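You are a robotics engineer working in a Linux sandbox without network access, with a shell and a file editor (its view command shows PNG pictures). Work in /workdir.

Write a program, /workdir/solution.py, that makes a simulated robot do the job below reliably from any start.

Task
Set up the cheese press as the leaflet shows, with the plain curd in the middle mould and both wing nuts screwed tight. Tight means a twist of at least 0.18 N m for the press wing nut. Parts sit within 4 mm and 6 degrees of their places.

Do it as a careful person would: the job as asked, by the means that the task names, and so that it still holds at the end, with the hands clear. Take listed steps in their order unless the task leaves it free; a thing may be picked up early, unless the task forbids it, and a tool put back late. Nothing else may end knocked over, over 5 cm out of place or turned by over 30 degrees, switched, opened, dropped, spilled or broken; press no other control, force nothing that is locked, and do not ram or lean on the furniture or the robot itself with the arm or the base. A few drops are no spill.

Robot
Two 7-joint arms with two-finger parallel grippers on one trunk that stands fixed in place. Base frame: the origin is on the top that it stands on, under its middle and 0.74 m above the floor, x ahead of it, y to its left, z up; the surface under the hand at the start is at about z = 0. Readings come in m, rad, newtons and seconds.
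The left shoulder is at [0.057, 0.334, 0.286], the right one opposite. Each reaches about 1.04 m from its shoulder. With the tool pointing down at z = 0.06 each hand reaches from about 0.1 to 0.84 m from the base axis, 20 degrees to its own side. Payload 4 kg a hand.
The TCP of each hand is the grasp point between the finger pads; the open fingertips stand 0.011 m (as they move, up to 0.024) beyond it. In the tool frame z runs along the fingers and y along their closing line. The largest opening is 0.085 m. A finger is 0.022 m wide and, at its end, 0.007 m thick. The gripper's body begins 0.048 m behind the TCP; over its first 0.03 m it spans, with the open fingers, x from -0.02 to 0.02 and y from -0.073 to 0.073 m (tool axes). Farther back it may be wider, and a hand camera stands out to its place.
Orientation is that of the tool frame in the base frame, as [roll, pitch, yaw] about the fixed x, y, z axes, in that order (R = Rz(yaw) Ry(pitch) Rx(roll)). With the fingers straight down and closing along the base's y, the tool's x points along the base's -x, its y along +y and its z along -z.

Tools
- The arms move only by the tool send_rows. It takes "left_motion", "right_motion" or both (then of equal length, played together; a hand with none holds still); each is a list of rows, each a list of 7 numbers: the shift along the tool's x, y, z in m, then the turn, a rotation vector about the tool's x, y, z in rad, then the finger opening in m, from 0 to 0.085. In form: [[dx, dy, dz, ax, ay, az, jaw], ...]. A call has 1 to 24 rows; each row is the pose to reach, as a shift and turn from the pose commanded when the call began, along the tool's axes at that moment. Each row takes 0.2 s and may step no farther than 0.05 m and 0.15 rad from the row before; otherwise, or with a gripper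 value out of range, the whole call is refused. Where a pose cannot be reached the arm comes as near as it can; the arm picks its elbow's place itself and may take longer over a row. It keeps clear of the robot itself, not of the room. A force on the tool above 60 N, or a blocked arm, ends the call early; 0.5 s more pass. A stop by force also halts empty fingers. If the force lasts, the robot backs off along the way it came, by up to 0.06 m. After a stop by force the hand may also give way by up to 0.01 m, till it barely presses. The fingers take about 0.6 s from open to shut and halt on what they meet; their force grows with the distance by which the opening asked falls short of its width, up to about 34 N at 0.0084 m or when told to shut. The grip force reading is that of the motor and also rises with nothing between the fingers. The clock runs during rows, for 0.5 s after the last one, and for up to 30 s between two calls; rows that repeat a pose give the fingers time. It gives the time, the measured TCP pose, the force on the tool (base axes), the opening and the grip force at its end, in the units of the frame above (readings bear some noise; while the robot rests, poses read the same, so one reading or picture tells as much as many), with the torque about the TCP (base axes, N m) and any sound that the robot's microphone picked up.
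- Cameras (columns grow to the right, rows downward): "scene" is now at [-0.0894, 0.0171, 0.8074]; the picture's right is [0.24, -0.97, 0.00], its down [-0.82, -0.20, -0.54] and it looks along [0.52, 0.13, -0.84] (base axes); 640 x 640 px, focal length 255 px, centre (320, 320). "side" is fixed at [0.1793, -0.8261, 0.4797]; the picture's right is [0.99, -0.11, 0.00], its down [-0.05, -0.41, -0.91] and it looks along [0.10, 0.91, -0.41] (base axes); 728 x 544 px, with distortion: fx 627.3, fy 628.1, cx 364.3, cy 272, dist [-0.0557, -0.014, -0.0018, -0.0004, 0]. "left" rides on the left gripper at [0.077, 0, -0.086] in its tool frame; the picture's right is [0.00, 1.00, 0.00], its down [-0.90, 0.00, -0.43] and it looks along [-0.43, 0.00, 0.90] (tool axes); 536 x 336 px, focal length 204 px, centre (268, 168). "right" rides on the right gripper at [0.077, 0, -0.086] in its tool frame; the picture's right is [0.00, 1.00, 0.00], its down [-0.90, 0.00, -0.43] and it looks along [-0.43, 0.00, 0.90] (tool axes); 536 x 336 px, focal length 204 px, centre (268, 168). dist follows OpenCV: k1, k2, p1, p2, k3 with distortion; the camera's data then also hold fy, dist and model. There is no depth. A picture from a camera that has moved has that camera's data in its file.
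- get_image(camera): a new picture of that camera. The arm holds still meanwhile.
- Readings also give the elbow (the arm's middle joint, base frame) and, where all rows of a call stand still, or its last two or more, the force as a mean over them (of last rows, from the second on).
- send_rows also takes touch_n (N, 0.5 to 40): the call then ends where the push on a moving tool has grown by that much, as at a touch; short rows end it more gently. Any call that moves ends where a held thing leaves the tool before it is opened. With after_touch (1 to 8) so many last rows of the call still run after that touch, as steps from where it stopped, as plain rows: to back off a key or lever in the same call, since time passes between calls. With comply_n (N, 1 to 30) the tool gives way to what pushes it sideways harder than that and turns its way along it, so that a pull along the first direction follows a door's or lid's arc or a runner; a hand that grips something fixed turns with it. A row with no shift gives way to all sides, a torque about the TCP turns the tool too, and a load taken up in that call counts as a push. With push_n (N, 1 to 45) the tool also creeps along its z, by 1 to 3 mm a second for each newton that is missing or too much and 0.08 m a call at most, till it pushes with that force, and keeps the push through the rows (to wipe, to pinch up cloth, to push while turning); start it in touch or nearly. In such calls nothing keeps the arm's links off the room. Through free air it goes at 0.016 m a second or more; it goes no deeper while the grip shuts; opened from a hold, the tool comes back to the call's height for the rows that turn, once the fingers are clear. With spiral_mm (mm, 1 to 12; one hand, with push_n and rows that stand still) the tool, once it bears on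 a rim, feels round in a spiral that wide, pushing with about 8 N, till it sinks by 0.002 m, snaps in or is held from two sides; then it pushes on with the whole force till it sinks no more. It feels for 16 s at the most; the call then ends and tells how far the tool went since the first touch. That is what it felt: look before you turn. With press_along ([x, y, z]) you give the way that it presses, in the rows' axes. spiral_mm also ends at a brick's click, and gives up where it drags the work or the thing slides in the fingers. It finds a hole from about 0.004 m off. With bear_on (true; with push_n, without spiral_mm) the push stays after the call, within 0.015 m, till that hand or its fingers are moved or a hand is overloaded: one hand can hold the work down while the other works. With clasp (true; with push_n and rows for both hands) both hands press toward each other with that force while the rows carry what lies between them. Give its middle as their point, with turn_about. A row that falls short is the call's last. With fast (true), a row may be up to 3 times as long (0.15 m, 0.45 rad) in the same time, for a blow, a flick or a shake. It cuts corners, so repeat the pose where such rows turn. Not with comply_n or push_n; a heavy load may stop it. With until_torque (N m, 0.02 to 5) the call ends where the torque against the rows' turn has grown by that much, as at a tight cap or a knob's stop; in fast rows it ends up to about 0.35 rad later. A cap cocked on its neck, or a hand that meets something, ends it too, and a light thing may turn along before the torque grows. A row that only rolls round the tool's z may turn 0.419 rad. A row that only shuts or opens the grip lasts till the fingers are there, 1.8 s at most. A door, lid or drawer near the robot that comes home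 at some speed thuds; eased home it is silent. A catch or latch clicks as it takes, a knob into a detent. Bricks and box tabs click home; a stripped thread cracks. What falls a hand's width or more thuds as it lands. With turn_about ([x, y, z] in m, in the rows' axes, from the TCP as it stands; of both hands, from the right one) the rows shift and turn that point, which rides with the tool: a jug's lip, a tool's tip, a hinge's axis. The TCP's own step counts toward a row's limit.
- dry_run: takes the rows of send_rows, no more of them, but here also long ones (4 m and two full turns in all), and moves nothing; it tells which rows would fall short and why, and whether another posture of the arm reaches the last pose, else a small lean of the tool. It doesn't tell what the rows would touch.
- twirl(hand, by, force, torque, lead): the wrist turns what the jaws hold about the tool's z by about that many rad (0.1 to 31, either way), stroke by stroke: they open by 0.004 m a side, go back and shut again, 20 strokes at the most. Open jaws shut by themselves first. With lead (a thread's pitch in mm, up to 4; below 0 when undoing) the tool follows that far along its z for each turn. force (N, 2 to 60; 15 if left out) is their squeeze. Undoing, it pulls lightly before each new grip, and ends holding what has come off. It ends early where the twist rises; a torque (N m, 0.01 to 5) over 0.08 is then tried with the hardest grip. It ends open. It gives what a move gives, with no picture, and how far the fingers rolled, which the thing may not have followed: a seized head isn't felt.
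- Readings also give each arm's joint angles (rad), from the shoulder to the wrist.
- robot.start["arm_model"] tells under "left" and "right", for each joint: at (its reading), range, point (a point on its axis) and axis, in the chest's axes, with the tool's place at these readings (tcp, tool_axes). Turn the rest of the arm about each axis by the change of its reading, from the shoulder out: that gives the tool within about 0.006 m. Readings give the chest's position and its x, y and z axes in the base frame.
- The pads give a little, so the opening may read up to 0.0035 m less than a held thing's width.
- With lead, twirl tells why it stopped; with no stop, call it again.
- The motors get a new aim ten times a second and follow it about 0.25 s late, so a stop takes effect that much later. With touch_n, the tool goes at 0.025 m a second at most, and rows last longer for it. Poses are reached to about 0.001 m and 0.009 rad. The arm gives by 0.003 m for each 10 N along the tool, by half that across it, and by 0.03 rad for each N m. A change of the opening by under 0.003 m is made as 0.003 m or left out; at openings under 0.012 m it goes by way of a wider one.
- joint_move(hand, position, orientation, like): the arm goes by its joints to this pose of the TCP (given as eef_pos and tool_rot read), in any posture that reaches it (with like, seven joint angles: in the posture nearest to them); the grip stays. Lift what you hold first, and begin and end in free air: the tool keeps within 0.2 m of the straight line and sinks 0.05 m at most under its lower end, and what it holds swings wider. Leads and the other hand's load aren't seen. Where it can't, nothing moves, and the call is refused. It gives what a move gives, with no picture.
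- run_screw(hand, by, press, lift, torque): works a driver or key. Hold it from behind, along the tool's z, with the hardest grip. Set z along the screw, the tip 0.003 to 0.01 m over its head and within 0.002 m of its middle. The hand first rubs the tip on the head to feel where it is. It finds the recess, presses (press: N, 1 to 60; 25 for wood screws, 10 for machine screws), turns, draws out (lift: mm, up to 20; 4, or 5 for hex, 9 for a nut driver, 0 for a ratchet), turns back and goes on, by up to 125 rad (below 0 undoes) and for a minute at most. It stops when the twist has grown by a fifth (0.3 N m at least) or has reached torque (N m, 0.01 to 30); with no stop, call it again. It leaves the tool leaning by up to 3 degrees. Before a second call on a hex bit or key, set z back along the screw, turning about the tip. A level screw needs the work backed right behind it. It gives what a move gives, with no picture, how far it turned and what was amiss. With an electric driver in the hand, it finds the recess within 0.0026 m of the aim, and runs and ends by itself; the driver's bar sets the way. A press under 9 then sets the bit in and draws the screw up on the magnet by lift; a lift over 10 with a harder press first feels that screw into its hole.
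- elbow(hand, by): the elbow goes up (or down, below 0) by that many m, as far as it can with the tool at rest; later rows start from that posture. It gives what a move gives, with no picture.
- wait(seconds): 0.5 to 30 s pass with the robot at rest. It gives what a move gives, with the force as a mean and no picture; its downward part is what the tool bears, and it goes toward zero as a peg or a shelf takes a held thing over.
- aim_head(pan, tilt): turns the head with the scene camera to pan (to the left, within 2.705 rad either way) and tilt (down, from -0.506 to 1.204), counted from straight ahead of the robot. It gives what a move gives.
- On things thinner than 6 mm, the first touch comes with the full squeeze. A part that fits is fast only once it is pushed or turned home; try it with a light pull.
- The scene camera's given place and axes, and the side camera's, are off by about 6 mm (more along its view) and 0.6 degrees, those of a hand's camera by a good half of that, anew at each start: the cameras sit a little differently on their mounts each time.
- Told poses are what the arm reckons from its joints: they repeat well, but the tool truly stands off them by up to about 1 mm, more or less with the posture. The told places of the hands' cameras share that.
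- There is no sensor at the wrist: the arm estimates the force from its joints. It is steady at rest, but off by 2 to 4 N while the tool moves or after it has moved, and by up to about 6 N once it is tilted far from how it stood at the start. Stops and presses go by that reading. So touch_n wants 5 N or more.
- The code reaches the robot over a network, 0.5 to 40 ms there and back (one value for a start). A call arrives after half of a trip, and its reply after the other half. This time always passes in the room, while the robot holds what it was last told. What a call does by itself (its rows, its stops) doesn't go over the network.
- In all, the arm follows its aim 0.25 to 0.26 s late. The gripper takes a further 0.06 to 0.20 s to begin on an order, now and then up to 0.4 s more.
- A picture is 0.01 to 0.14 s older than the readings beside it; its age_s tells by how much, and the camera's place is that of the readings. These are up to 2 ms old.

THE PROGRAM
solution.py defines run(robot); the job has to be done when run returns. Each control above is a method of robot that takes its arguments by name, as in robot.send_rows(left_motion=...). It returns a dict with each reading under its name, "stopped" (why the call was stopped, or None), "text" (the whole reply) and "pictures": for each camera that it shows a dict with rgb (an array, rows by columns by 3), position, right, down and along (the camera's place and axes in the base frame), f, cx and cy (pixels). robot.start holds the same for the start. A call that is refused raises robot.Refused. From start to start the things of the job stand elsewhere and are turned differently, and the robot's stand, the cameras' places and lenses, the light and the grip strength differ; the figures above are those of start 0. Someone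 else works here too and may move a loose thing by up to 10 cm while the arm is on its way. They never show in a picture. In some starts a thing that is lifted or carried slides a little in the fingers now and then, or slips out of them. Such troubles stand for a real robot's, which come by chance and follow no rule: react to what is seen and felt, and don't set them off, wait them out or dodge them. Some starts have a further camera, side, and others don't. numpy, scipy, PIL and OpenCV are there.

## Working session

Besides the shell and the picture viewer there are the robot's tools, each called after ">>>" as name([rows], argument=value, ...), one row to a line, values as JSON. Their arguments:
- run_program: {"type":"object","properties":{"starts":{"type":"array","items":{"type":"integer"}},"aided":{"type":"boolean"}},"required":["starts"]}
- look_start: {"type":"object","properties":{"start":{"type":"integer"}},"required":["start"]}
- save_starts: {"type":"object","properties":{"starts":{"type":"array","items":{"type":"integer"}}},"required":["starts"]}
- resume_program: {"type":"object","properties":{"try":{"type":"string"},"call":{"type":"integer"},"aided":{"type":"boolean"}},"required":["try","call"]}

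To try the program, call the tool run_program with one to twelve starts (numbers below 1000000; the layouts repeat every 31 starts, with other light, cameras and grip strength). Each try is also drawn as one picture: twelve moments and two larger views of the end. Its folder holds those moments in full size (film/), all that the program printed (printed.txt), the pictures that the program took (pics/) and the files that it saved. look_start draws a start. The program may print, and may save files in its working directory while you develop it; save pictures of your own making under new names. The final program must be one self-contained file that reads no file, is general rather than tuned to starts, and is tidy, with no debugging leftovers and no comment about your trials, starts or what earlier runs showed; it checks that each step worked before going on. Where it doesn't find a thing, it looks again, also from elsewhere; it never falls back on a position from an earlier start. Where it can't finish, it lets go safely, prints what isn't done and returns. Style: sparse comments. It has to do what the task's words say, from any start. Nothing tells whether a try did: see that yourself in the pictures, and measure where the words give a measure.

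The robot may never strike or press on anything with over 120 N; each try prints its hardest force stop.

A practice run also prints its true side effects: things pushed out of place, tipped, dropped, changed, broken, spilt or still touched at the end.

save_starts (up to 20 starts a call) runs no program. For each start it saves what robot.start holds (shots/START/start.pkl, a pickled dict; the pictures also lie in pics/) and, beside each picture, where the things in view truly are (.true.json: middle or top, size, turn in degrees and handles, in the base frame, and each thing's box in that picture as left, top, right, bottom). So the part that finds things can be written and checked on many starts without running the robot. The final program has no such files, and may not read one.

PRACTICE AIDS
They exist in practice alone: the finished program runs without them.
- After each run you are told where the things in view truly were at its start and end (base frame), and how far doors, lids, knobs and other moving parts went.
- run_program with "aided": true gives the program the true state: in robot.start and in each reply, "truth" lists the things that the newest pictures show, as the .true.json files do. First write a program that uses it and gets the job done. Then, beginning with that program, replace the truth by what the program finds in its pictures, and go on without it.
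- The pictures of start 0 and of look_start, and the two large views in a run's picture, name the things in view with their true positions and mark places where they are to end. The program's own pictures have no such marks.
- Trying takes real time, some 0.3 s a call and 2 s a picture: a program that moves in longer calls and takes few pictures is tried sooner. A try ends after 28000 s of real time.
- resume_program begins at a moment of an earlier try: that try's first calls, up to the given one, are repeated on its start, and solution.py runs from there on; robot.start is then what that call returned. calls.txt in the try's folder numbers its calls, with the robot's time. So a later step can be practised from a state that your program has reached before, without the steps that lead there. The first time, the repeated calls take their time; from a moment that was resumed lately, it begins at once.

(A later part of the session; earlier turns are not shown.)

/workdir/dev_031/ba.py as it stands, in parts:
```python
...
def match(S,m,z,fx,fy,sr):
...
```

```bash
cd /workdir && ./lg 2039 "== mould" 150 190 | grep -vE "steady|settle|stock" | head -120; cat dev/lib.py; cat dev/job0.py; cat dev/ed.py
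```

```text
 127 == mould [66.  0. 12.]
 128   plan left cost 2.1 lean 15 [ 0.49 -0.08  0.05] [ 0.96  1.26  1.09 -2.07]
 136   seen mould 0.76 moved [-2.06  0.19 -1.46] z 7.3 tilt 0.2
 136   there 0.67 support 0.88
 141   there 0.58 support 0.83
 143   grip 51.6 [0.5  0.22 0.34] F 23.4 jaw 47.0
 155   in hand 0.80 0.80 [ 0.33 -0.2  -0.08 -0.21] [ 0.2  -0.11  0.09 -0.05] w 51.6
 155   seat [-0.19  0.58 -0.68] -0.00 support [0.71 0.68 0.75]
 159   enter True [ 0.11 -0.17  0.76] depth 4.0 release 0.0 [ 0.5  1.3 -0.4]
 159   down [ 0.11 -0.17  0.76] [ 0.5  1.3 -0.4]
 167   placed [ 0.59 -0.31  0.79] yaw -0.00 tilt 0.8 judge 0.67
 167 == mould [ 0.  0. 12.]
 170   plan right cost 2.2 lean 15 [ 0.49 -0.21  0.05] [0.72 1.91 0.54 1.38]
 176   seen mould 0.79 moved [ 0.14 -0.2  -0.3 ] z 8.1 tilt 0.2
 176   there 0.71 support 0.89
 181   there 0.66 support 0.87
 183   grip 50.8 [-0.54  0.21 -0.09] F 19.5 jaw 47.0
 195   in hand 0.64 0.70 [-0.31 -0.05 -0.4  -2.79] [-3.39 -0.1   2.04  1.59] w 50.0
 195   seat [ 0.98 -0.25  0.7 ] -0.00 support [0.74 0.72 0.67]
 201   enter True [-0.3   0.42  4.33] depth 4.0 release 0.0 [ 0.2  1.7 -0.2]
 213   in hand 0.62 0.72 [ 0.13 -0.11 -0.16 -0.33] [-3.05 -0.02  2.36  4.07] w 50.0
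 213   seat [ 0.78 -0.59  0.52] -0.00 support [0.74 0.68 0.64]
 218   enter True [-0.09  0.62  3.92] depth 4.0 release 0.0 [-0.6  0.6  0.6]
 221   spiral [ 1.11 -2.68  2.12]
 222   down [-0.5   0.4   1.92] [-1.3  1.3  0.2]
 230   placed [ 2.2  -2.07 -0.19] yaw -0.01 tilt 1.5 judge 0.45
 230 == mould [-66.   0.  12.]
 231   plan right cost 2.9 lean 13 [ 0.53 -0.34  0.05] [0.82 1.64 0.86 1.01]
 239   seen mould 0.59 moved [-0.08 -0.27 -0.06] z 5.7 tilt 12.6
 239   there 0.61 support 0.86
 244   there 0.58 support 0.85
 246   grip 50.8 [-0.38  0.21  0.06] F 19.4 jaw 47.0
 260   in hand 0.76 0.76 [ 0.11 -0.03  0.13 -0.21] [ 0.15 -0.04  0.08 -0.16] w 50.8
 260   seat [-0.62 -0.65  1.01] 0.00 support [0.47 0.56 0.65]
 262   enter True [0.46 0.82 3.06] depth 4.0 release 0.0 [0.7 0.4 0.2]
 276   in hand 0.76 0.77 [ 0.    0.   -0.02 -0.29] [ 0.04 -0.01 -0.07 -0.24] w 50.4
 276   seat [-0.62 -0.92  1.25] 0.00 support [0.46 0.53 0.64]
 278   enter True [0.05 0.06 2.95] depth 4.0 release 0.0 [ 1.2 -0.4  1.3]
 281   spiral [ 1.25 -4.24 -2.25]
 281   down [ 0.    0.   -2.25] [2.5 1.3 6.7]
 289   placed [ 1.3  -4.21 -1.26] yaw -0.00 tilt 0.3 judge 0.67
 289   TROUBLE the mould does not sit right [(0.0853, 0.0), (0.0853, 0.0)]
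 296   plan left cost 6.4 lean 15 [0.38 0.03 0.09] [0.63 1.89 0.65 1.43]
 302   seen mould 0.62 moved [ 1.62  2.52 -1.3 ] z 47.1 tilt 10.9
 302   there 0.70 support 0.86
 307   there 0.59 support 0.72
 309   grip 51.6 [0.41 0.2  0.2 ] F 22.8 jaw 47.0
 324   in hand 0.47 0.68 [ 1.69 -0.02 -1.16  1.84] [ 1.55 -0.1  -1.1  10.38] w 51.6
 324   seat [ 0.02  0.85 -0.32] -0.00 support [0.46 0.5  0.41]
 327   enter True [0.25 0.39 5.44] depth 4.0 release 0.0 [ 0.  -0.2  0.7]
 328   enter True [0.35 0.29 5.34] depth 4.0 release 0.0 [ 1.2 -0.8  0.5]
 344   in hand 0.73 0.70 [-0.07  0.09  0.27  0.39] [ 1.14 -0.2  -1.06  1.77] w 51.2
 344   seat [ 0.15  1.   -0.39] -0.00 support [0.43 0.45 0.37]
 347   enter True [ 0.14 -0.01  3.63] depth 4.0 release 0.0 [ 0.8  2.  -0.6]
 350   spiral [ 1.34  1.89 -1.27]
 350   down [ 0.    0.   -1.27] [-2.6 -0.4  6.9]
 358   placed [ 0.89  1.61 -0.21] yaw -0.00 tilt 0.1 judge 0.70
 358 == chilli curd [0. 0. 4.]
 360   plan right cost 2.1 lean 0 [ 0.37 -0.26  0.04] [0.59 2.27 0.45 1.15]
 366   seen chilli curd 0.92 moved [ 0.22 -0.32 -0.54] z 7.7 tilt 0.1
 366   there 0.81 support 0.84
 371   there 0.79 support 0.84
 378   grip 38.8 [ 0.08 -0.4  -0.09] F 2.2 jaw 39.0
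 390   in hand 0.67 0.65 [-0.43 -0.12  0.31 -0.46] [-1.12 -0.01  1.16 -0.14] w 38.4
 390   seat [0.82 1.34 0.24] -0.00 support [0.88 0.89 0.79]
 393   enter False [-0.44 -0.15 30.76] depth 39.0 release 27.0 [-0.1 -0.5  0. ]
 394   down [-0.04  0.05 26.56] [ 0.5 -0.7  0.4]
 402   placed [-0.51  0.24 -1.2 ] yaw -0.00 tilt 0.3 judge 0.69
 402 == plain curd [0. 0. 4.]
 403   plan right cost 2.2 lean 0 [ 0.39 -0.34  0.04] [0.62 2.22 0.47 0.12]
 413   seen plain curd 0.67 moved [-0.3   0.5   2.07] z 6.3 tilt 19.4
 413   there 0.66 support 0.76
 413   TROUBLE the plain curd lies otherwise than it seemed [(0.0853, 0.1), (0.0853, 0.1)]
 419   plan right cost 4.1 lean 12 [ 0.4  -0.34  0.04] [0.68 2.05 0.64 0.66]
 426   seen plain curd 0.70 moved [0.3  0.15 0.65] z 7.0 tilt 19.6
 426   there 0.71 support 0.82
 431   there 0.63 support 0.73
 445   grip 38.4 [-0.45 -0.39  0.18] F 2.1 jaw 38.2
 457   in hand 0.48 0.55 [ 0.45  0.    0.2  -1.82] [ 9.28  0.05 14.07  0.23] w 38.0
 457   seat [-0.07  0.84  0.12] -0.00 support [0.56 0.6  0.6 ]
 459   enter False [ 0.14 -0.16 30.01] depth 39.0 release 28.5 [ 1.7  0.5 -0.4]
 460   down [ 0.34 -0.06 28.81] [ 1.9  0.1 -0.3]
 468   placed [0.16 3.1  0.42] yaw -0.00 tilt 0.1 judge 0.55
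 468 == herb curd [0. 0. 4.]
 469   plan right cost 2.1 lean 0 [ 0.4  -0.11  0.04] [ 0.68  1.98  0.6  -1.88]
 478   seen herb curd 0.80 moved [ 0.29 -0.02  0.38] z 8.4 tilt 0.1
 478   there 0.71 support 0.78
 483   there 0.61 support 0.69
 490   grip 39.6 [-0.04 -0.24  0.35] F 1.2 jaw 39.0
 502   in hand 0.53 0.52 [-0.46 -0.14  0.46 -1.17] [-3.27 -0.04  3.09 -0.09] w 39.2
 502   seat [ 1.43 -0.28  0.24] -0.00 support [0.79 0.88 0.73]
 504   enter False [-0.08 -0.12 30.76] depth 39.0 release 26.5 [ 0.8  1.4 -0.2]
 505   down [ 0.22  0.18 26.36] [ 0.6  1.3 -1.4]
 513   placed [ 0.39 -0.43 -0.68] yaw 0.00 tilt 0.6 judge 0.56
 513 == follower [ 0.  0. 30.]
 515   plan left cost 2.2 lean 15 [0.5  0.02 0.05] [0.87 1.51 0.81 1.56]
 522   seen follower 0.88 moved [-0.6  -0.36  0.  ] z 7.9 tilt 0.2
 522   there 0.79 support 0.83
 527   there 0.71 support 0.76
 529   grip 19.6 [ 0.53 -0.37  0.43] F 40.1 jaw 11.0
 544   in hand 0.72 0.72 [-0.18  0.1  -0.21 -0.26] [-0.57  0.02  0.35 -0.39] w 19.6
 544   seat [-0.6   1.03 -0.22] -0.00 support [0.78 0.88 0.76]
 546   enter False [ 0.35 -0.37  5.37] depth 13.0 release 0.0 [ 1.1 -0.1  0.2]
 547   down [ 0.55 -0.07 -1.73] [ 0.2 -0.7  2.7]
 555   placed [ 0.01 -1.41  2.03] yaw 0.00 tilt 1.7 judge 0.73
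 555 == follower [ 0.  0. 30.]
 556   plan left cost 2.2 lean 15 [ 0.13 -0.14  0.04] [0.8  1.74 0.66 1.55]
 562   seen follower 0.76 moved [-1.04  0.46  0.04] z 0.1 tilt 0.2
 562   there 0.71 support 0.80
 567   there 0.61 support 0.72
 569   grip 19.6 [ 0.1  -0.06  0.5 ] F 31.1 jaw 11.0
 582   in hand 0.74 0.74 [ 0.18  0.09 -0.58 -0.44] [ 0.18  0.04 -0.53 -0.39] w 19.6
 582   seat [-0.48  1.17 -0.4 ] -0.00 support [0.65 0.57 0.65]
 584   enter True [ 0.79 -0.32 13.95] depth 13.0 release 0.0 [0.1 0.1 1.5]
 598   in hand 0.75 0.75 [ 0.17  0.   -0.28 -0.22] [ 0.35 -0.02 -0.58 -0.19] w 19.6
 598   seat [-0.66  1.45 -0.43] 0.00 support [0.68 0.59 0.68]
 601   enter True [ 0.61 -0.51 14.1 ] depth 13.0 release 0.5 [-0.7 -1.2  1.4]
 602   enter True [ 0.21 -0.11 14.  ] depth 13.0 release 0.5 [0.7 0.1 1.3]
 605    stop stopped in row 3 (left hand): it sank and bears again, or is held from two sides; the commanded pose is now the measured one [0.2 0.9 4. ] [-0.07  0.04 -0.14]
 605   TROUBLE stopped in row 3 (left hand): it sank and bears again, or is held from two sides; the commanded pose is now the measured one [(0.0196, 30.9), (0.0853, 0.0)]
import sys,glob,os,pickle,time; sys.path.insert(0,'/workdir')
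for f in sorted(glob.glob('/workdir/dev/p[0-9]*.py'),key=lambda f:float('0.'+os.path.basename(f)[1:].split('_')[0])):
    exec(compile(open(f).read(),f,'exec'),globals())
from dev.v import up,grid,save,shots
np.set_printoptions(precision=2,suppress=True,linewidth=200)
def told(s):
    R=np.stack([s['right'],s['down'],s['along']],1); U,_,V=np.linalg.svd(R); return Pose(s['position'],U@V)
def toolof(s):
    h=s['hand']; return Pose(s['state'][h+'_eef_pos'],Rotation.from_euler('xyz',s['state'][h+'_tool_rot']).as_matrix())
def overlay(v,items,centre=None,r=50,k=3,label='',mask=False):
    im=v.rgb[...,::-1].astype(np.uint8)
    if mask: im[v.free==0]=im[v.free==0]//2+np.array([60,0,60],np.uint8)
    if centre is None: o=np.zeros(2)
    else:
        c=np.clip(np.round(v.project(np.array(centre))).astype(int),-100,600); o=c-r
        im=np.pad(im,((400,400),(400,400),(0,0)))[o[1]+400:o[1]+400+2*r,o[0]+400:o[0]+400+2*r]
    im=up(im,k)
    for sh,p in items:
        _,uv,_,_=v.edges(sh,v.pose.inv*p,(),not mask)
        for u in (uv-o+0.5)*k-0.5: cv2.circle(im,tuple(np.round(u).astype(int)),1 if k>2 else 0,(0,0,255) if k>2 else (0,255,255),-1)
    im=np.ascontiguousarray(im[::-1,::-1])
    cv2.putText(im,label,(4,14),0,0.5,(0,255,255),1)
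    return im

def survey_views(st):
    out={}
    for h in ('left','right'):
        out[h]=[View(s,toolof(s),0.085,CAMERA) for s in shots('005_start%d'%st) if s['hand']==h and s['name'][:3]=='sur']
        w=board_white(out[h])
        for v in out[h]: v.set_white(w)
    return out
def topmap(V,things=(),k=1):
    im=np.stack([chart(V,[v.rgb[...,c] for v in V],0.02) for c in (2,1,0)],2).astype(np.uint8)
    im=up(im[::-1,::-1],k)
    px=lambda p:((np.array(CELLS)-0.5-(p[...,1::-1]-CORNER[::-1])/CELL)*k-0.5)
    for t in things:
        p,_,_=t.shape.edges(t.pose.inv(t.middle+Z))
        for u in px(t.pose(p))[::2]: cv2.circle(im,tuple(u.round().astype(int)),0,(0,255,255),-1)
        cv2.putText(im,'%s %.2f'%(t.kind.name[:3],t.score),tuple((px(t.middle)+(-20,-12*k)).astype(int)),0,0.35,(255,255,255),1)
    return im
def note(*a): pass
def snap(*a): pass
def rundir(st): return sorted(glob.glob('/workdir/runs/*_start%s'%st))[-1] if '_' not in str(st) else '/workdir/runs/'+st
def hand_pics(d): return [f for f in sorted(glob.glob(d+'/pics/*.png'),key=lambda f:int(os.path.basename(f).split('_')[0])) if not os.path.basename(f).startswith('000_')]
def _body(name,dd):
    b=object.__new__(globals()[name]); b.__dict__.update(dd); return b
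def load_snap(d,s):
    P=hand_pics(d); im=cv2.imread(P[s['n']+('resumed' in open(d+'/calls.txt').read()[:300] or int(os.path.basename(P[0]).split('_')[0])>60)])[...,::-1]; tool=Pose(*s['tool'])
    v=View(dict(rgb=im,f=203.8,cx=268,cy=168,n=s['n']),tool,s['jaw'],tool.inv*Pose(*s['cam']),s['white'])
    byname={k.name:k.shape for k in KINDS}
    return v,[(byname[n] if isinstance(n,str) else Shape([_body(*b) for b in n],gap=1),Pose(p,R)) for n,p,R in s['items']]
def snaps(st): d=rundir(st); return d,pickle.load(open(d+'/snaps.pkl','rb'))
from dev.lib import *
import gzip
_src=open('/workdir/dev/x_dev.py').read()
exec(_src[_src.index('def _mk'):_src.index('class _Spy')],globals())
_D=dict(calls=0); RESUME=None
class FakeRobot:
    start=pickle.load(open('/workdir/shots/0/start.pkl','rb'))
def load_job(path):
    job=Job(FakeRobot); restore(job,path); return job
def next_seat(job):
    kind,base,*place=STEPS[len(job.fitted)-1]; return Seat(kind,job.fitted[base],*place)
import sys
def ed(f,a,b):
    s=open('/workdir/dev/'+f).read(); assert s.count(a)==1,(f,a,s.count(a)); open('/workdir/dev/'+f,'w').write(s.replace(a,b))
```

```bash
cd /workdir && cat > /tmp/w/sl.py <<'E'
import glob,re,sys
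for f in sorted(glob.glob('/workdir/runs/0[23]*_start*/log.txt')):
    kind=None; last=None
    for l in open(f):
        m=re.match(r'\s*(\d+) == (.*?) \[',l)
        if m: kind=m.group(2); continue
        m=re.match(r'\s*(\d+)\s+in hand (\S+) (\S+) \[(.*?)\] \[(.*?)\] w (\S+)',l)
        if m:
            a,b=float(m.group(2)),float(m.group(3))
            if b>a+0.035: print(f.split('/')[-2],m.group(1),kind,a,b,re.sub(' +',' ',m.group(4)),'|',re.sub(' +',' ',m.group(5)),m.group(6))
E
python /tmp/w/sl.py | grep -v curd | tail -70
```

```text
022_start25 68 whey pan 0.6 0.77  0.96 -0.29 3.14 -0.56 | -6.9 0.09 9.23 5.68 62.0
022_start8 229 mould 0.73 0.77  0.02 -0.15 0.25 -0.22 | -0.61 -0.12 0.26 0.15 51.5
023_start10 427 follower 0.7 0.74  0.14 -0.02 -0.32 -0.16 | -0.94 -0.05 1.27 7.77 19.6
023_start17 823 washer 0.65 0.7 -0.37 0.12 0.26 4.4  | -0.32 0.03 3.66 -6.12 23.9
023_start2 398 follower 0.68 0.74  0.27 -0. -0.37 0.03 | -0.63 -0.09 0.79 6.88 19.6
023_start2 628 spring 0.51 0.57  0.28 -0.06 -0.1 -0.71 | -4.7 0.04 6.9 -2.17 15.6
023_start25 729 spring 0.49 0.54  0.1 -0.01 -0.16 -0.31 | -0.37 -0.04 -0.35 -9.43 16.7
023_start3 591 spring 0.5 0.56 -0.06 0.01 0. -1.31 | -1.05 -0.01 4.27 -2.69 16.0
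023_start6 532 follower 0.63 0.67  0.62 -0.03 -0.2 -0.96 |  1.01 0.09 -0.62 5.34 19.0
023_start6 610 spring 0.54 0.62 -0.4 -0.15 -0.15 -2.95 |  6.78 0.01 -9.35 -11.66 16.7
025_start17 190 mould 0.35 0.78  0.68 -0.07 -0.14 2.45 | -2.08 -0.08 10.63 0.19 49.9
025_start2 629 spring 0.49 0.54 -0.22 0.04 -0.11 1.89 |  -2.77 0.03 3.1 -15.66 15.6
025_start25 597 spring 0.42 0.49  0.54 0.02 -0.05 -1.18 |  2.28 0.02 -1.32 -11.71 16.1
025_start6 632 spring 0.43 0.48  0.32 -0.1 0.2 -1.99 | -8.9 -0.09 12.16 -8.8  16.0
025_start8 601 spring 0.54 0.58  0.01 -0.1 -0.03 -1.64 |  1.18 -0. -2.32 -7.15 15.5
025_start8 834 wing nut 0.28 0.47  0.01 0.22 0.06 -0.15 | -3.09 0.01 8.2 6.46 15.5
031_start1023 496 follower 0.62 0.67  0.11 -0.09 -0.37 -0.17 | -0.18 0.02 0.13 8.19 19.4
031_start1027 556 follower 0.56 0.6 -0.21 -0.12 0.19 -0.43 |  8.67 0.09 -9.23 -0.  20.0
031_start1028 652 spring 0.51 0.57  0.22 -0. -0.37 -0.84 | -6.59 -0.01 9.68 -9.48 16.8
031_start1028 847 wing nut 0.4 0.44  0.53 -0.14 -0.32 -3.36 | -3.07 -0.11 2.61 5.96 15.7
031_start1032 519 follower 0.67 0.72  0.68 -0.1 -0.41 -0.26 |  1.62 0.05 -4.35 4.56 20.0
031_start1038 443 follower 0.64 0.68  0.19 -0.04 -0.02 0.17 |  0.69 -0.02 -0.22 8.93 20.0
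031_start1038 568 spring 0.39 0.43  0.09 -0.05 0. -0.79 | -3.23 -0.01 3.52 -9.41 16.4
031_start1042 691 spring 0.5 0.55 -0.04 -0.13 -0.09 -0.95 |  6.99 -0.06 -6.54 -11.93 16.8
034_start2028 69 whey pan 0.57 0.7 -0.05 0.3 1.27 0.67 | -5.46 0.03 10.39 6.2  62.6
034_start2031 477 follower 0.63 0.67  0.32 -0. 0.14 0.11 |  4.47 0. -4.61 0.35 19.2
034_start2031 708 spring 0.46 0.5  0.14 0.11 0.08 -1.7  | -4.5 0.06 8.33 -1.34 16.8
034_start2033 510 follower 0.69 0.73 -0.2 0.01 1.36 2.16 |  2.48 0.11 -2.73 4.19 19.2
034_start2033 737 red bar 0.36 0.46 -0.51 -0.03 0.37 0.58 |  2.64 0.23 -11.12 0.38 25.3
034_start2033 765 red bar 0.32 0.38 0.01 0.67 0.51 0.69 |  -9.99 -0.04 -13.39 9.39 25.3
034_start2039 195 mould 0.64 0.7 -0.31 -0.05 -0.4 -2.79 | -3.39 -0.1 2.04 1.59 50.0
034_start2039 213 mould 0.62 0.72  0.13 -0.11 -0.16 -0.33 | -3.05 -0.02 2.36 4.07 50.0
034_start2039 324 mould 0.47 0.68  1.69 -0.02 -1.16 1.84 |  1.55 -0.1 -1.1 10.38 51.6
034_start2039 879 follower 0.52 0.57  1.8 -0.16 0.6 -1.25 |  1.96 -0.11 1.71 3.34 19.2
034_start2039 1099 follower 0.11 0.76 -0.1 0.08 -0.09 0.37 | 11.84 0.2 4.64 -9.57 18.4
034_start2043 1139 wing nut 0.31 0.36  0.4 -0.1 -0.22 -2.9  | -6.29 -0. 6.36 4.2  15.6
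```

```bash
cd /workdir && cp solution.py /tmp/w/sol_034.py && sed -n 180,200p runs/034_start2039/calls.txt | cut -c1-150; cat > solution.py <<'E'
import numpy as np
def run(robot):
    r = robot.get_image(camera='right')
    r = robot.get_image(camera='scene')
    w = robot.wait(seconds=0.5)
    print(w['right_eef_pos'], w['right_tool_rot'], w['right_grip_width'])
    for t in r['truth']:
        if 'mould' in str(t.get('name')) or 'plate' in str(t.get('name')): print({k: v for k, v in t.items() if k not in ('box',)})
E
```

```text
180 273.0 s wait
181 273.0 s get_image
182 275.3 s send_rows
183 276.7 s send_rows
184 278.0 s send_rows
185 279.9 s send_rows
186 282.3 s send_rows
187 283.6 s send_rows
188 284.6 s wait
189 284.6 s get_image
190 286.0 s send_rows
191 287.1 s wait
192 287.1 s get_image
193 288.4 s send_rows
194 289.5 s wait
195 289.5 s get_image
196 290.5 s send_rows
197 291.4 s send_rows
198 292.4 s send_rows
199 293.3 s send_rows
200 294.2 s send_rows
```

>>> resume_program(try="034_start2039", call=195, aided=true)

```text
start 2039: the program ran to its end; ended at 291 s after 3 calls; force stops 0; side effects: press mould1 is still touched; picture: runs/035_start2039/film.png
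truly, at the start (base frame, m): cheese press foot middle [0.38, 0.1, 0.088], turned -90.0 degrees; whey pan middle [0.495, 0.375, 0.014], turned -90.0 degrees; draining plate middle [0.405, 0.39, 0.016], turned -90.0 degrees; cheese mould middle [0.491, -0.072, 0.03], turned -97.0 degrees; chilli curd middle [0.371, -0.262, 0.021], turned -158.0 degrees; cheese follower middle [0.497, 0.016, 0.024], turned 8.0 degrees; cheese mould middle [0.486, -0.204, 0.03], turned -162.0 degrees; plain curd middle [0.394, -0.337, 0.019], turned -92.0 degrees; cheese follower middle [0.33, -0.337, 0.022], turned -71.0 degrees; cheese mould middle [0.526, -0.333, 0.027], turned 136.0 degrees; herb curd middle [0.4, -0.105, 0.021], turned -125.0 degrees; cheese follower middle [0.128, -0.145, 0.016], turned 154.0 degrees; wooden press bar middle [0.312, 0.37, 0.025], turned -90.0 degrees; red press bar middle [0.252, 0.37, 0.022], turned -90.0 degrees; press spring middle [0.151, 0.076, 0.012], turned 78.0 degrees; brass press washer middle [0.255, -0.096, 0.017], turned -90.0 degrees
truly, at the end (base frame, m): cheese press foot middle [0.38, 0.1, 0.088], turned -90.0 degrees; whey pan middle [0.38, 0.101, 0.038], turned -90.0 degrees; draining plate middle [0.38, 0.101, 0.044], turned -90.0 degrees; cheese mould middle [0.38, 0.167, 0.07], turned -112.0 degrees; chilli curd middle [0.371, -0.262, 0.021], turned -158.0 degrees; cheese follower middle [0.497, 0.016, 0.024], turned 8.0 degrees; cheese mould middle [0.38, 0.099, 0.082], turned -135.0 degrees; plain curd middle [0.394, -0.337, 0.019], turned -92.0 degrees; cheese follower middle [0.33, -0.337, 0.022], turned -71.0 degrees; cheese mould middle [0.526, -0.333, 0.027], turned 136.0 degrees; herb curd middle [0.4,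 -0.105, 0.021], turned -125.0 degrees; cheese follower middle [0.128, -0.145, 0.016], turned 154.0 degrees; wooden press bar middle [0.312, 0.37, 0.025], turned -90.0 degrees; red press bar middle [0.252, 0.37, 0.022], turned -90.0 degrees; press spring middle [0.151, 0.076, 0.012], turned 78.0 degrees; brass press washer middle [0.255, -0.096, 0.017], turned -90.0 degrees
[0.382, 0.096, 0.1066] [-3.14, -0.265, 2.088] 0.05
{'name': 'draining plate', 'centre': [0.38, 0.101, 0.044], 'size': [0.2, 0.053, 0.016], 'yaw': -90.0, 'tilt': 0, 'foot_top_z': [0.036, 0.052]}
{'name': 'cheese mould', 'centre': [0.38, 0.167, 0.07], 'size': [0.052, 0.052, 0.043], 'yaw': -112.0, 'tilt': 0, 'foot_top_z': [0.048, 0.091]}
{'name': 'cheese mould', 'centre': [0.38, 0.098, 0.082], 'size': [0.052, 0.052, 0.043], 'yaw': -135.0, 'tilt': 2, 'foot_top_z': [0.06, 0.105]}
{'name': 'cheese mould', 'centre': [0.526, -0.333, 0.027], 'size': [0.052, 0.052, 0.043], 'yaw': 136.0, 'tilt': 13, 'foot_top_z': [-0.002, 0.055]}
```

```bash
cd /workdir && ./lg 2028 "== whey" 40 190 | grep -vE "steady"; echo; sed -n "/== whey/,\$p" runs/022_start25/log.txt | head -24 | cut -c1-170; echo; sed -n "/== red/,\$p" runs/034_start2033/log.txt | grep -v steady | head -50 | cut -c1-170
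```

```text
  42 == whey pan [ 0.  0. 24.]
  45   plan left cost 10.0 lean 15 [0.49 0.26 0.03] [0.76 1.9  0.52 1.49]
  51   seen whey pan 0.84 moved [ 0.56 -0.08 -1.4 ] z 7.7 tilt 0.8
  51   there 0.80 support 0.86
  56   there 0.77 support 0.84
  58   grip 61.9 [-0.07 -0.28 -0.23] F 22.4 jaw 53.0
  69   in hand 0.57 0.70 [-0.05  0.3   1.27  0.67] [-5.46  0.03 10.39  6.2 ] w 62.6
  69   seat [0.9  0.66 0.26] -0.11 support [0.71 0.72 0.29]
  71    stop stopped in row 2 (left hand): the held thing left the tool; the commanded pose is now the measured one [-0.7  1.6 -0.2] [-0.09 -0.27  0.06]
  79   placed [ 0.05  1.23 42.27] yaw 0.14 tilt 0.9 judge 0.20
  79   TROUBLE the whey pan does not sit right [(0.0853, 0.0), (0.0853, 0.1)]
 104 stock [('wooden ', 312, 270, 25, 0, 0.95), ('red bar', 253, 269, 24, 0, 0.88), ('drainin', 402, 361, 16, 0, 0.69), ('chilli ', 428, -281, 22, 0, 0.88), ('plain c', 406, -400, 21, 0, 0.8
 150 stock [('wooden ', 312, 270, 25, 0, 0.95), ('red bar', 253, 269, 24, 0, 0.88), ('drainin', 402, 361, 16, 0, 0.69), ('chilli ', 428, -281, 22, 0, 0.88), ('plain c', 406, -400, 21, 0, 0.8
 150   TROUBLE no whey pan is in sight [(0.0853, 0.0), (0.0853, 0.0)]
 176 stock [('wooden ', 312, 270, 25, 0, 0.95), ('red bar', 253, 269, 24, 0, 0.88), ('drainin', 402, 361, 16, 0, 0.69), ('chilli ', 428, -281, 22, 0, 0.88), ('plain c', 406, -400, 21, 0, 0.8
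 232 stock [('wooden ', 312, 270, 25, 0, 0.95), ('red bar', 253, 269, 24, 0, 0.88), ('drainin', 402, 361, 16, 0, 0.69), ('chilli ', 428, -281, 22, 0, 0.88), ('plain c', 406, -400, 21, 0, 0.8
 232   TROUBLE no whey pan is in sight [(0.0853, 0.0), (0.0853, 0.0)]
 258 stock [('wooden ', 312, 270, 25, 0, 0.95), ('red bar', 253, 269, 24, 0, 0.88), ('drainin', 402, 361, 16, 0, 0.69), ('chilli ', 428, -281, 22, 0, 0.88), ('plain c', 406, -400, 21, 0, 0.8
 304 stock [('wooden ', 312, 270, 25, 0, 0.95), ('red bar', 253, 269, 24, 0, 0.88), ('drainin', 402, 361, 16, 0, 0.69), ('chilli ', 428, -281, 22, 0, 0.88), ('plain c', 406, -400, 21, 0, 0.8
 304   TROUBLE no whey pan is in sight [(0.0853, 0.1), (0.0853, 0.0)]
 330 stock [('wooden ', 312, 270, 25, 0, 0.95), ('red bar', 253, 269, 24, 0, 0.88), ('drainin', 402, 361, 16, 0, 0.69), ('chilli ', 428, -281, 22, 0, 0.88), ('plain c', 406, -400, 21, 0, 0.8
 386 stock [('wooden ', 312, 270, 25, 0, 0.95), ('red bar', 253, 269, 24, 0, 0.88), ('drainin', 402, 361, 16, 0, 0.69), ('chilli ', 428, -281, 22, 0, 0.88), ('plain c', 406, -400, 21, 0, 0.8
 386   TROUBLE no whey pan is in sight [(0.0853, 0.1), (0.0853, 0.1)]
 412 stock [('wooden ', 312, 270, 25, 0, 0.95), ('red bar', 253, 269, 24, 0, 0.88), ('drainin', 402, 361, 16, 0, 0.69), ('chilli ', 428, -281, 22, 0, 0.88), ('plain c', 406, -400, 21, 0, 0.8
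 458 stock [('wooden ', 312, 270, 25, 0, 0.95), ('red bar', 253, 269, 24, 0, 0.88), ('drainin', 402, 361, 16, 0, 0.69), ('chilli ', 428, -281, 22, 0, 0.88), ('plain c', 406, -400, 21, 0, 0.8
 458   TROUBLE no whey pan is in sight [(0.0853, 0.2), (0.0853, 0.1)]
 484 stock [('wooden ', 312, 270, 25, 0, 0.95), ('red bar', 253, 269, 24, 0, 0.88), ('drainin', 402, 361, 16, 0, 0.69), ('chilli ', 428, -281, 22, 0, 0.88), ('plain c', 406, -400, 21, 0, 0.8
 540 stock [('wooden ', 312, 270, 25, 0, 0.95), ('red bar', 253, 269, 24, 0, 0.88), ('drainin', 402, 361, 16, 0, 0.69), ('chilli ', 428, -281, 22, 0, 0.88), ('plain c', 406, -400, 21, 0, 0.8
 540   TROUBLE no whey pan is in sight [(0.0853, 0.0), (0.0853, 0.1)]
 566 stock [('wooden ', 312, 270, 25, 0, 0.95), ('red bar', 253, 269, 24, 0, 0.88), ('drainin', 402, 361, 16, 0, 0.69), ('chilli ', 428, -281, 22, 0, 0.88), ('plain c', 406, -400, 21, 0, 0.8
 612 stock [('wooden ', 312, 270, 25, 0, 0.95), ('red bar', 253, 269, 24, 0, 0.88), ('drainin', 402, 361, 16, 0, 0.69), ('chilli ', 428, -281, 22, 0, 0.88), ('plain c', 406, -400, 21, 0, 0.8
 612   TROUBLE no whey pan is in sight [(0.0853, 0.1), (0.0853, 0.0)]
 638 stock [('wooden ', 312, 270, 25, 0, 0.95), ('red bar', 253, 269, 24, 0, 0.88), ('drainin', 402, 361, 16, 0, 0.69), ('chilli ', 428, -281, 22, 0, 0.88), ('plain c', 406, -400, 21, 0, 0.8
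 694 stock [('wooden ', 312, 270, 25, 0, 0.95), ('red bar', 253, 269, 24, 0, 0.88), ('drainin', 402, 361, 16, 0, 0.69), ('chilli ', 428, -281, 22, 0, 0.88), ('plain c', 406, -400, 21, 0, 0.8
 694   TROUBLE no whey pan is in sight [(0.0853, 0.0), (0.0853, 0.1)]
 720 stock [('wooden ', 312, 270, 25, 0, 0.95), ('red bar', 253, 269, 24, 0, 0.88), ('drainin', 402, 361, 16, 0, 0.69), ('chilli ', 428, -281, 22, 0, 0.88), ('plain c', 406, -400, 21, 0, 0.8
 766 stock [('wooden ', 312, 270, 25, 0, 0.95), ('red bar', 253, 269, 24, 0, 0.88), ('drainin', 402, 361, 16, 0, 0.69), ('chilli ', 428, -281, 22, 0, 0.88), ('plain c', 406, -400, 21, 0, 0.8
 766   TROUBLE no whey pan is in sight [(0.0853, 0.0), (0.0853, 0.1)]
 792 stock [('wooden ', 312, 270, 25, 0, 0.95), ('red bar', 253, 269, 24, 0, 0.88), ('drainin', 402, 361, 16, 0, 0.69), ('chilli ', 428, -281, 22, 0, 0.88), ('plain c', 406, -400, 21, 0, 0.8
 848 stock [('wooden ', 312, 270, 25, 0, 0.95), ('red bar', 253, 269, 24, 0, 0.88), ('drainin', 402, 361, 16, 0, 0.69), ('chilli ', 428, -281, 22, 0, 0.88), ('plain c', 406, -400, 21, 0, 0.8

  42 == whey pan [ 0.  0. 24.]
  42   plan left cost 9.8 lean 25 [0.79 1.93 0.48 1.83] [0.73 1.97 0.2  1.  ]
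  50   seen whey pan 0.84 moved [ 0.85  0.07 -0.89] z 7.6 tilt 0.6
  50   there 0.81
  55   there 0.74
  57   grip 62.0 [-0.45  0.5   0.18] F 25.1
  68   in hand 0.60 0.77 [ 0.96 -0.29  3.14 -0.56] [-6.9   0.09  9.23  5.68] w 62.0
  68   seat [ 0.48  0.18 -0.67] -0.00 support [0.67 0.7  0.  ]
  75    settle 6 [-0.34  0.    0.88  0.23  0.01 -0.21]
  76   enter True [  0.27   0.36 130.89] depth 136.5 release 0.0 [-1.7  1.8 -0.4]
  81   down [-0.03  0.06 -1.71] [-1.  -0.8 -0.7]
  89   placed [-0.24 -0.33  0.8 ] yaw 0.12 tilt 2.0 judge 0.67
  89 == draining plate [0. 0. 4.]
  89   plan left cost 2.1 lean 0 [0.64 2.17 0.48 0.59] [0.78 1.63 0.82 0.33]
  96   seen draining plate 0.72 moved [ 0.59  0.49 -0.66] z 6.9 tilt 0.1
  96   there 0.68
 101   there 0.62
 103   grip 52.7 [0.65 0.02 0.01] F 26.2
 116   in hand 0.67 0.67 [ 0.14  0.06 -0.19 -0.37] [ 0.13  0.03 -0.17 -0.27] w 52.7
 116   seat [ 0.53  1.18 -0.67] -0.02 support [0.78 0.75 0.  ]
 122    settle 5 [ 0.46 -0.23  0.47 -0.3  -0.23  0.61]
 123   enter False [ 0.43 -0.11  2.04] depth 7.0 release 2.0 [ 0.1 -1.   1.2]
 123   down [ 0.43 -0.11  2.04] [ 0.1 -1.   1.2]
 131   placed [ 0.29 -0.4  -0.12] yaw -0.02 tilt 0.8 judge 0.61

 710 == red bar [  0.    0.  139.5]
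 711   plan right cost 2.8 lean 15 [0.25 0.34 0.04] [1.03 1.14 0.76 0.13]
 718   seen red bar 0.92 moved [0.11 0.02 0.22] z 17.9 tilt 0.2
 718   there 0.77 support 0.95
 723   there 0.82 support 0.96
 725   grip 24.0 [ 0.27 -0.72  0.04] F 26.1 jaw 15.0
 737   in hand 0.36 0.46 [-0.51 -0.03  0.37  0.58] [  2.64   0.23 -11.12   0.38] w 25.3
 737   seat [ 0.17 -0.14 -0.75] 0.00 support [0.76 0.75 0.74]
 752    settle 13 [ 1.94 -0.34 -1.9  -0.01 -0.33 -2.38]
 753   enter True [-0.5  -0.35 22.  ] depth 21.0 release 0.0 [-6.3 -1.6  1.5]
 765   in hand 0.32 0.38 [0.01 0.67 0.51 0.69] [ -9.99  -0.04 -13.39   9.39] w 25.3
 765   seat [ 0.88 -0.58 -0.77] 0.07 support [0.04 0.53 0.69]
 771    settle 5 [0.17 0.36 0.37 0.   0.36 0.16]
 772   enter True [-0.33  0.45 16.37] depth 21.0 release 0.0 [-4.1  3.  -0.9]
 775    stop stopped in row 3 (right hand): it sank and bears again, or is held from two sides; the commanded pose is now the measured one [-2.6  2.8  2.9] [-0.44 -0.26 -
 775   TROUBLE stopped in row 3 (right hand): it sank and bears again, or is held from two sides; the commanded pose is now the measured one [(0.0851, 0.1), (0.0264, 29.9
 781   set down [0.25 0.32 0.03]
 784   plan left cost 5.7 lean 30 [0.25 0.32 0.05] [0.67 2.53 0.33 2.57]
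 790   seen red bar 0.93 moved [-0.54  2.77 -8.49] z 18.5 tilt 0.2
 790   there 0.79 support 0.94
 795   there 0.75 support 0.94
 797   grip 24.0 [ 0.24  0.1  -0.03] F 24.0 jaw 15.0
 808   in hand 0.91 0.91 [-0.02 -0.01  1.06  0.01] [-0.27 -0.07  1.56  0.25] w 24.0
 808   seat [1.72 0.77 0.32] 0.07 support [0.74 0.63 0.69]
 816    settle 7 [-0.31 -0.35  0.32  0.42 -0.35 -0.29]
 817   enter False [ 0.17  0.19 13.32] depth 21.0 release 0.0 [-0.7 -0.6 -0.9]
 819   down [ 0.17 -0.41 -0.58] [-0.7 -0.2  4.9]
 827   placed [ 0.42 -0.52 -0.12] yaw 0.19 tilt 3.8 judge 0.60
 827 == washer [128.    0.  147.5]
 828   plan left cost 1.9 lean 0 [ 0.26 -0.15  0.04] [ 0.84  1.6   0.8  -1.52]
 834   seen washer 0.75 moved [ 0.06 -0.31  0.2 ] z 16.3 tilt 0.0
 834   there 0.69 support 0.83
 839   there 0.65 support 0.87
 841   grip 24.0 [ 0.3  -0.24  0.37] F 29.9 jaw 15.0
 852   in hand 0.72 0.72 [ 0.44 -0.19  0.13 -0.39] [-2.17 -0.01  5.13 -5.91] w 22.4
 852   seat [ 0.75 -0.39  0.02] -0.00 support [0.52 0.55 0.29]
 854    settle 1 [0.18 0.18 0.6  0.18 0.18 0.6 ]
 855   enter False [ 0.06 -0.04  5.2 ] depth 13.0 release 2.5 [ 1.5 -0.8  0.5]
 856   down [0.26 0.26 3.2 ] [-0.3 -0.6  0. ]
 864   placed [-0.03 -0.33  0.79] yaw 0.00 tilt 0.3 judge 0.70
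 864 == washer [-128.     0.   147.5]
 865   plan left cost 2.3 lean 0 [ 0.26 -0.21  0.04] [ 0.93  1.37  0.92 -1.49]
 871   seen washer 0.73 moved [ 0.   -0.21  0.03] z 16.1 tilt 0.0
 871   there 0.71 support 0.84
 876   there 0.67 support 0.85
 878   grip 24.0 [ 0.   -0.21 -0.41] F 29.8 jaw 15.0
 889   in hand 0.79 0.77 [-0.34 -0.27 -0.07  1.35] [-1.57 -0.13  2.15 -1.66] w 24.0
 889   seat [ 1.63 -0.53 -0.11] -0.00 support [0.49 0.52 0.44]
 891    settle 1 [ 0.3  -0.03 -0.29  0.3  -0.03 -0.29]
 892   enter False [0.19 0.09 4.92] depth 13.0 release 3.5 [-0.6 -1.  -0.7]
```

```bash
cd /workdir && cat /tmp/w/stat.py | head -40; python /tmp/w/stat.py 2>&1 | tail -50 | cut -c1-200; grep -l "left the tool" runs/03[14]*/log.txt | wc -l
```

```text
import re,glob,sys,collections,numpy as np
rows=[]
for f in sorted(glob.glob('runs/03[14]_start*/log.txt')):
    kind=None; L=open(f).read().split('\n'); st=f.split('start')[1][:4]; first=True
    for i,l in enumerate(L):
        m=re.search(r'== ([a-z ]+) \[',l)
        if m: kind=m.group(1)
        if ' grip ' in l: first=True; w0=float(l.split()[2])
        if 'left the tool' in l and 'stop ' in l: print('SLIP',st,kind,l.split()[0],'after:',L[i-1][5:22].strip())
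        m=re.search(r'in hand ([\d.]+) ([\d.]+) \[(.*?)\] \[(.*?)\] w ([\d.]+)',l)
        if m and first:
            first=False; a,b=float(m.group(1)),float(m.group(2)); k=np.array(m.group(3).split(),float); s=np.array(m.group(4).split(),float)
            out='?'
            for l2 in L[i+1:i+9]:
                if 'in hand' in l2: out='FAIL'; break
                if ' down ' in l2 or 'pulled' in l2: out='ok'; break
                if 'TROUBLE' in l2 or 'placed' in l2: out='TRB'; break
            rows.append((kind,st,l.split()[0],a,b,k,s,float(m.group(5))-w0,out))
for kind in dict.fromkeys(r[0] for r in rows):
    R=[r for r in rows if r[0]==kind]; d=np.array([r[4]-r[3] for r in R])
    print(kind,len(R),'fail',sum(r[-1]!='ok' for r in R),'a',np.percentile([r[3] for r in R],[5,50]).round(2),'b-a',np.percentile(d,[50,90]).round(2))
    for r in R:
        if r[4]-r[3]>0.045 or r[-1]!='ok': print('    ',r[1],r[2],r[3],r[4],r[6][[0,2,3]].round(1),'dw %.1f'%r[7],r[-1])
SLIP 2031 plain curd 369 after: grip 39.6 [0.09
SLIP 2031 herb curd 414 after: there 0.59 supp
SLIP 2033 plain curd 311 after: grip 40.0 [-0.3
SLIP 2036 plain curd 308 after: steady [11.9
SLIP 2036 wing nut 835 after: grip 15.6 [-0.2
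SLIP 2037 plain curd 322 after: there 0.79 supp
SLIP 2037 plain curd 330 after: steady [1.2
SLIP 2037 plain curd 331 after: stop stopped i
SLIP 2038 plain curd 365 after: grip 40.0 [-0.2
SLIP 2043 chilli curd 265 after: grip 39.6 [-0.2
SLIP 2043 herb curd 370 after: grip 40.1 [-0.3
whey pan 23 fail 1 a [0.74 0.79] b-a [-0.01  0.01]
     2028 69 0.57 0.7 [-5.5 10.4  6.2] dw 0.7 TRB
draining plate 22 fail 0 a [0.67 0.72] b-a [0.   0.01]
mould 67 fail 3 a [0.67 0.75] b-a [0.   0.01]
     2039 195 0.64 0.7 [-3.4  2.   1.6] dw -0.8 FAIL
     2039 260 0.76 0.76 [ 0.2  0.1 -0.2] dw 0.0 FAIL
     2039 324 0.47 0.68 [ 1.6 -1.1 10.4] dw 0.0 FAIL
chilli curd 22 fail 0 a [0.56 0.65] b-a [0.01 0.04]
     2033 276 0.62 0.67 [ 3.4 15.2  0.2] dw 0.0 ok
plain curd 22 fail 0 a [0.46 0.58] b-a [0.01 0.05]
     1030 366 0.32 0.62 [ 6.8 13.6  0.2] dw 0.0 ok
     2039 457 0.48 0.55 [ 9.3 14.1  0.2] dw -0.4 ok
     2043 333 0.48 0.53 [-5.   4.9  0.1] dw 0.0 ok
herb curd 22 fail 0 a [0.47 0.53] b-a [0.01 0.03]
     2035 372 0.6 0.66 [ 4.5 12.3  0.1] dw 0.0 ok
follower 73 fail 8 a [0.57 0.69] b-a [0.   0.04]
     1023 496 0.62 0.67 [-0.2  0.1  8.2] dw 0.0 ok
     1032 519 0.67 0.72 [ 1.6 -4.4  4.6] dw 0.0 ok
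     2039 582 0.74 0.74 [ 0.2 -0.5 -0.4] dw 0.0 FAIL
     2039 636 0.69 0.7 [-2.3  3.8  6.1] dw 0.0 FAIL
     2039 687 0.65 0.64 [-1.8  3.3  7.4] dw 0.0 FAIL
     2039 741 0.58 0.57 [  6.6  -5.3 -11.2] dw -0.4 FAIL
     2039 800 0.67 0.68 [-0.7 -1.5  2.6] dw 0.0 FAIL
     2039 879 0.52 0.57 [2.  1.7 3.3] dw 0.0 ok
     2039 923 0.67 0.67 [-1.3  1.4  1.9] dw 0.0 FAIL
     2039 991 0.7 0.7 [ 0.8 -0.1 -1.9] dw 0.0 FAIL
     2039 1099 0.11 0.76 [11.8  4.6 -9.6] dw 0.0 FAIL
wooden bar 21 fail 0 a [0.91 0.93] b-a [0. 0.]
spring 41 fail 0 a [0.41 0.51] b-a [0.01 0.03]
     1028 652 0.51 0.57 [-6.6  9.7 -9.5] dw 0.0 ok
     1042 691 0.5 0.55 [  7.   -6.5 -11.9] dw 0.0 ok
red bar 21 fail 1 a [0.91 0.93] b-a [0.   0.01]
     2033 737 0.36 0.46 [  2.6 -11.1   0.4] dw 1.3 FAIL
washer 40 fail 3 a [0.68 0.78] b-a [0. 0.]
     1028 738 0.76 0.75 [-1.9  3.  -2.7] dw 0.0 FAIL
     1038 722 0.78 0.78 [-3.2  4.6 -2.3] dw 0.0 FAIL
     2031 793 0.76 0.75 [-2.5  3.3 -1.5] dw 0.0 FAIL
wing nut 38 fail 0 a [0.33 0.43] b-a [0.   0.02]
     2043 1139 0.31 0.36 [-6.3  6.4  4.2] dw 0.0 ok
16
```

```bash
cd /workdir && sed -n "/== wing nut \[128/,\$p" runs/034_start2031/log.txt | grep -vE "steady|there|settle" | sed -E 's/ +/ /g' | cut -c1-150 | head -90
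```

```text
 857 == wing nut [128. 0. 151.5]
 858 plan left cost 2.7 lean 0 [0.11 0.03 0.03] [ 0.63 2.32 0.39 -1.8 ]
 864 seen wing nut 0.60 moved [0.03 0.78 1.6 ] z 1.0 tilt 0.0
 871 grip 15.6 [-0.63 0.06 0.39] F 27.9 jaw 6.0
 882 in hand 0.37 0.39 [ 0.17 -0.1 -0.33 -2.5 ] [-6.4 0.07 6.6 3.32] w 15.6
 882 seat [-0.29 -0.55 -0.08] 0.00 support [0.65 0.56 0.31]
 885 on rod True [-0.01 -0.1 -1.24]
 886 turned [ 0.69 2.4 -1.84] [-0.1 -0.1 3.6] 1.121 0.0156
 888 pulled True [0. 0. 0.] [ 0. -0.2 -1.6]
 896 nut [ 0.05 0.33 -0.97] z 157.6 yaw 0 judge 0.47
 896 == wing nut [-128. 0. 151.5]
 898 shift cost 13.5 ('right', array([-2., -7., 14.]), '0', array([ 0.44, -0.26, 0.03]), '68')
 904 seen wing nut 0.35 moved [0.42 2.13 0.54] z 9.8 tilt 97.5
 905 shift cost 22.9 ('right', array([-2., -6., 15.]), '0', array([ 0.44, -0.26, 0.03]), '68')
 913 grip 38.0 [ 0.08 -0.14 0.13] F 29.8 jaw 30.0
 922 set down [ 0.43 -0.25 0.02]
 923 plan right cost 2.4 lean 0 [ 0.43 -0.25 0.04] [0.67 2.07 0.54 0.39]
 930 seen wing nut 0.53 moved [-1.79 0.13 -2.44] z 7.1 tilt 0.0
 937 grip 15.6 [ 0.22 0.17 -0.28] F 22.8 jaw 6.0
 948 in hand 0.35 0.32 [0.62 0.02 0.28 0.79] [-2.53 0.05 5.08 0.07] w 15.6
 948 seat [0.66 0.2 0.03] -0.00 support [0.55 0.48 0.3 ]
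 952 on rod True [ 0.46 0.42 -2.61]
 953 turned [-0.84 -0.28 -3.31] [ 1.7 -0.9 3.2] -0.456 0.0156
 955 pulled True [0. 0. 0.] [ 2.5 -0.8 -0.4]
 963 nut [ 0.26 0.15 -0.23] z 157.0 yaw -2 judge 0.52
 963 == tighten
 971 nut [-0.11 0.02 0.34] z 158.4 yaw 0 judge 0.56
 980 stroke False 3.88 total 1.2 twist 0.00 w 15.6 [ 0.39 0.2 -0.48] [ 0.2 2.3 -0.3] q7 1.57
 986 stroke False 3.14 total 2.2 twist 0.00 w 15.6 [-0.21 0.2 -0.18] [0.1 0.3 0.7] q7 2.28
 992 stroke False 3.14 total 3.2 twist 0.00 w 15.6 [ 0.29 0.6 -0.38] [ 0.7 -1.5 -2. ] q7 2.41
 998 stroke False 3.15 total 4.2 twist 0.00 w 15.6 [-0.11 0.1 -0.38] [-0.3 0.1 -0.5] q7 2.44
1004 stroke False 3.14 total 5.2 twist 0.00 w 15.6 [-0.11 0.3 -0.88] [0.1 1.5 0. ] q7 2.46
1010 stroke False 3.15 total 6.2 twist 0.00 w 15.6 [ 0.09 0.5 -0.28] [ 2. 1.5 -0.6] q7 2.49
1016 stroke False 3.14 total 7.2 twist 0.00 w 14.4 [-0.41 -0.4 -0.68] [-2.2 0.8 -1. ] q7 2.51
1022 stroke False 3.14 total 8.2 twist 0.00 w 14.4 [ 0.39 0.2 -0.28] [ 0.1 1.6 -0.7] q7 2.54
1036 nut [ 0.29 0.18 -1.55] z 155.6 yaw 0 judge 0.41
1047 stroke True 0.55 total 0.2 twist 0.16 w 15.6 [ 0.14 0.05 -0.28] [ 2.5 -0.9 -0.1] q7 1.73
1051 stroke False 0.05 total 0.2 twist 0.28 w 15.6 [ 0.14 0.05 -0.28] [ 3.2 -0.5 -1.2] q7 1.68
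1055 stroke False 0.05 total 0.2 twist 0.35 w 15.6 [ 0.14 0.05 -0.28] [ 2.5 -0.6 0.1] q7 1.64
1067 nut [ 0.44 -0.44 1.74] z 153.8 yaw 22 judge 0.52
1076 stroke False 3.53 total 1.1 twist 0.00 w 15.6 [ 0.07 0.02 -0.68] [-0.2 -0.8 -1.3] q7 1.36
1082 stroke False 3.14 total 2.1 twist 0.00 w 15.6 [ 0.07 0.22 -0.58] [ 0.3 -0.1 -4. ] q7 2.11
1088 stroke False 3.14 total 3.1 twist 0.00 w 15.6 [-0.43 0.02 -0.38] [-0.4 -0.1 -0.7] q7 2.29
1094 stroke False 3.14 total 4.1 twist 0.00 w 15.6 [-0.23 0.32 -0.28] [-0.1 -0.3 -1.7] q7 2.35
1100 stroke False 3.15 total 5.1 twist 0.00 w 14.4 [-0.63 -0.58 -0.38] [-4. 0.3 -0.3] q7 2.44
1108 stroke True 1.08 total 5.5 twist -0.06 w 14.4 [-0.23 0.22 -0.08] [ 1.5 -0.4 -2. ] q7 0.81
1112 stroke True 0.45 total 5.6 twist 0.05 w 14.8 [-0.23 0.32 -0.08] [0.7 0.1 0. ] q7 1.19
1116 stroke True 0.00 total 5.6 twist 0.24 w 14.8 [-0.23 0.42 -0.08] [-1.1 0.3 -0.8] q7 1.20
1120 stroke True 0.02 total 5.6 twist 0.28 w 15.2 [-0.03 0.22 -0.08] [ 0.1 -1.4 -1. ] q7 1.21
1124 stroke True 0.00 total 5.6 twist 0.28 w 15.2 [-0.03 0.22 -0.08] [ 0.7 -1.6 -0.7] q7 1.21
1128 stroke True 0.00 total 5.6 twist 0.25 w 15.2 [-0.03 0.22 -0.08] [-0.3 0.1 -0.4] q7 1.21
1132 stroke True 0.00 total 5.6 twist 0.16 w 15.2 [-0.03 0.32 -0.08] [ 0.1 -0.7 -2.2] q7 1.21
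1136 stroke True 0.00 total 5.6 twist 0.32 w 15.2 [-0.03 0.32 -0.08] [ 0.5 -0.3 -0.7] q7 1.21
1150 nut [ 0.18 0.15 -0.29] z 155.9 yaw 0 judge 0.43
1161 stroke True 0.81 total 0.3 twist 0.23 w 14.4 [ 0.45 -1.43 2.92] [ 2.3 0.6 -0.3] q7 0.98
1165 stroke False 0.04 total 0.3 twist 0.35 w 14.4 [ 0.35 -1.43 2.92] [ 1.2 -0.5 -0.2] q7 0.94
1171 end t 1533.3
```

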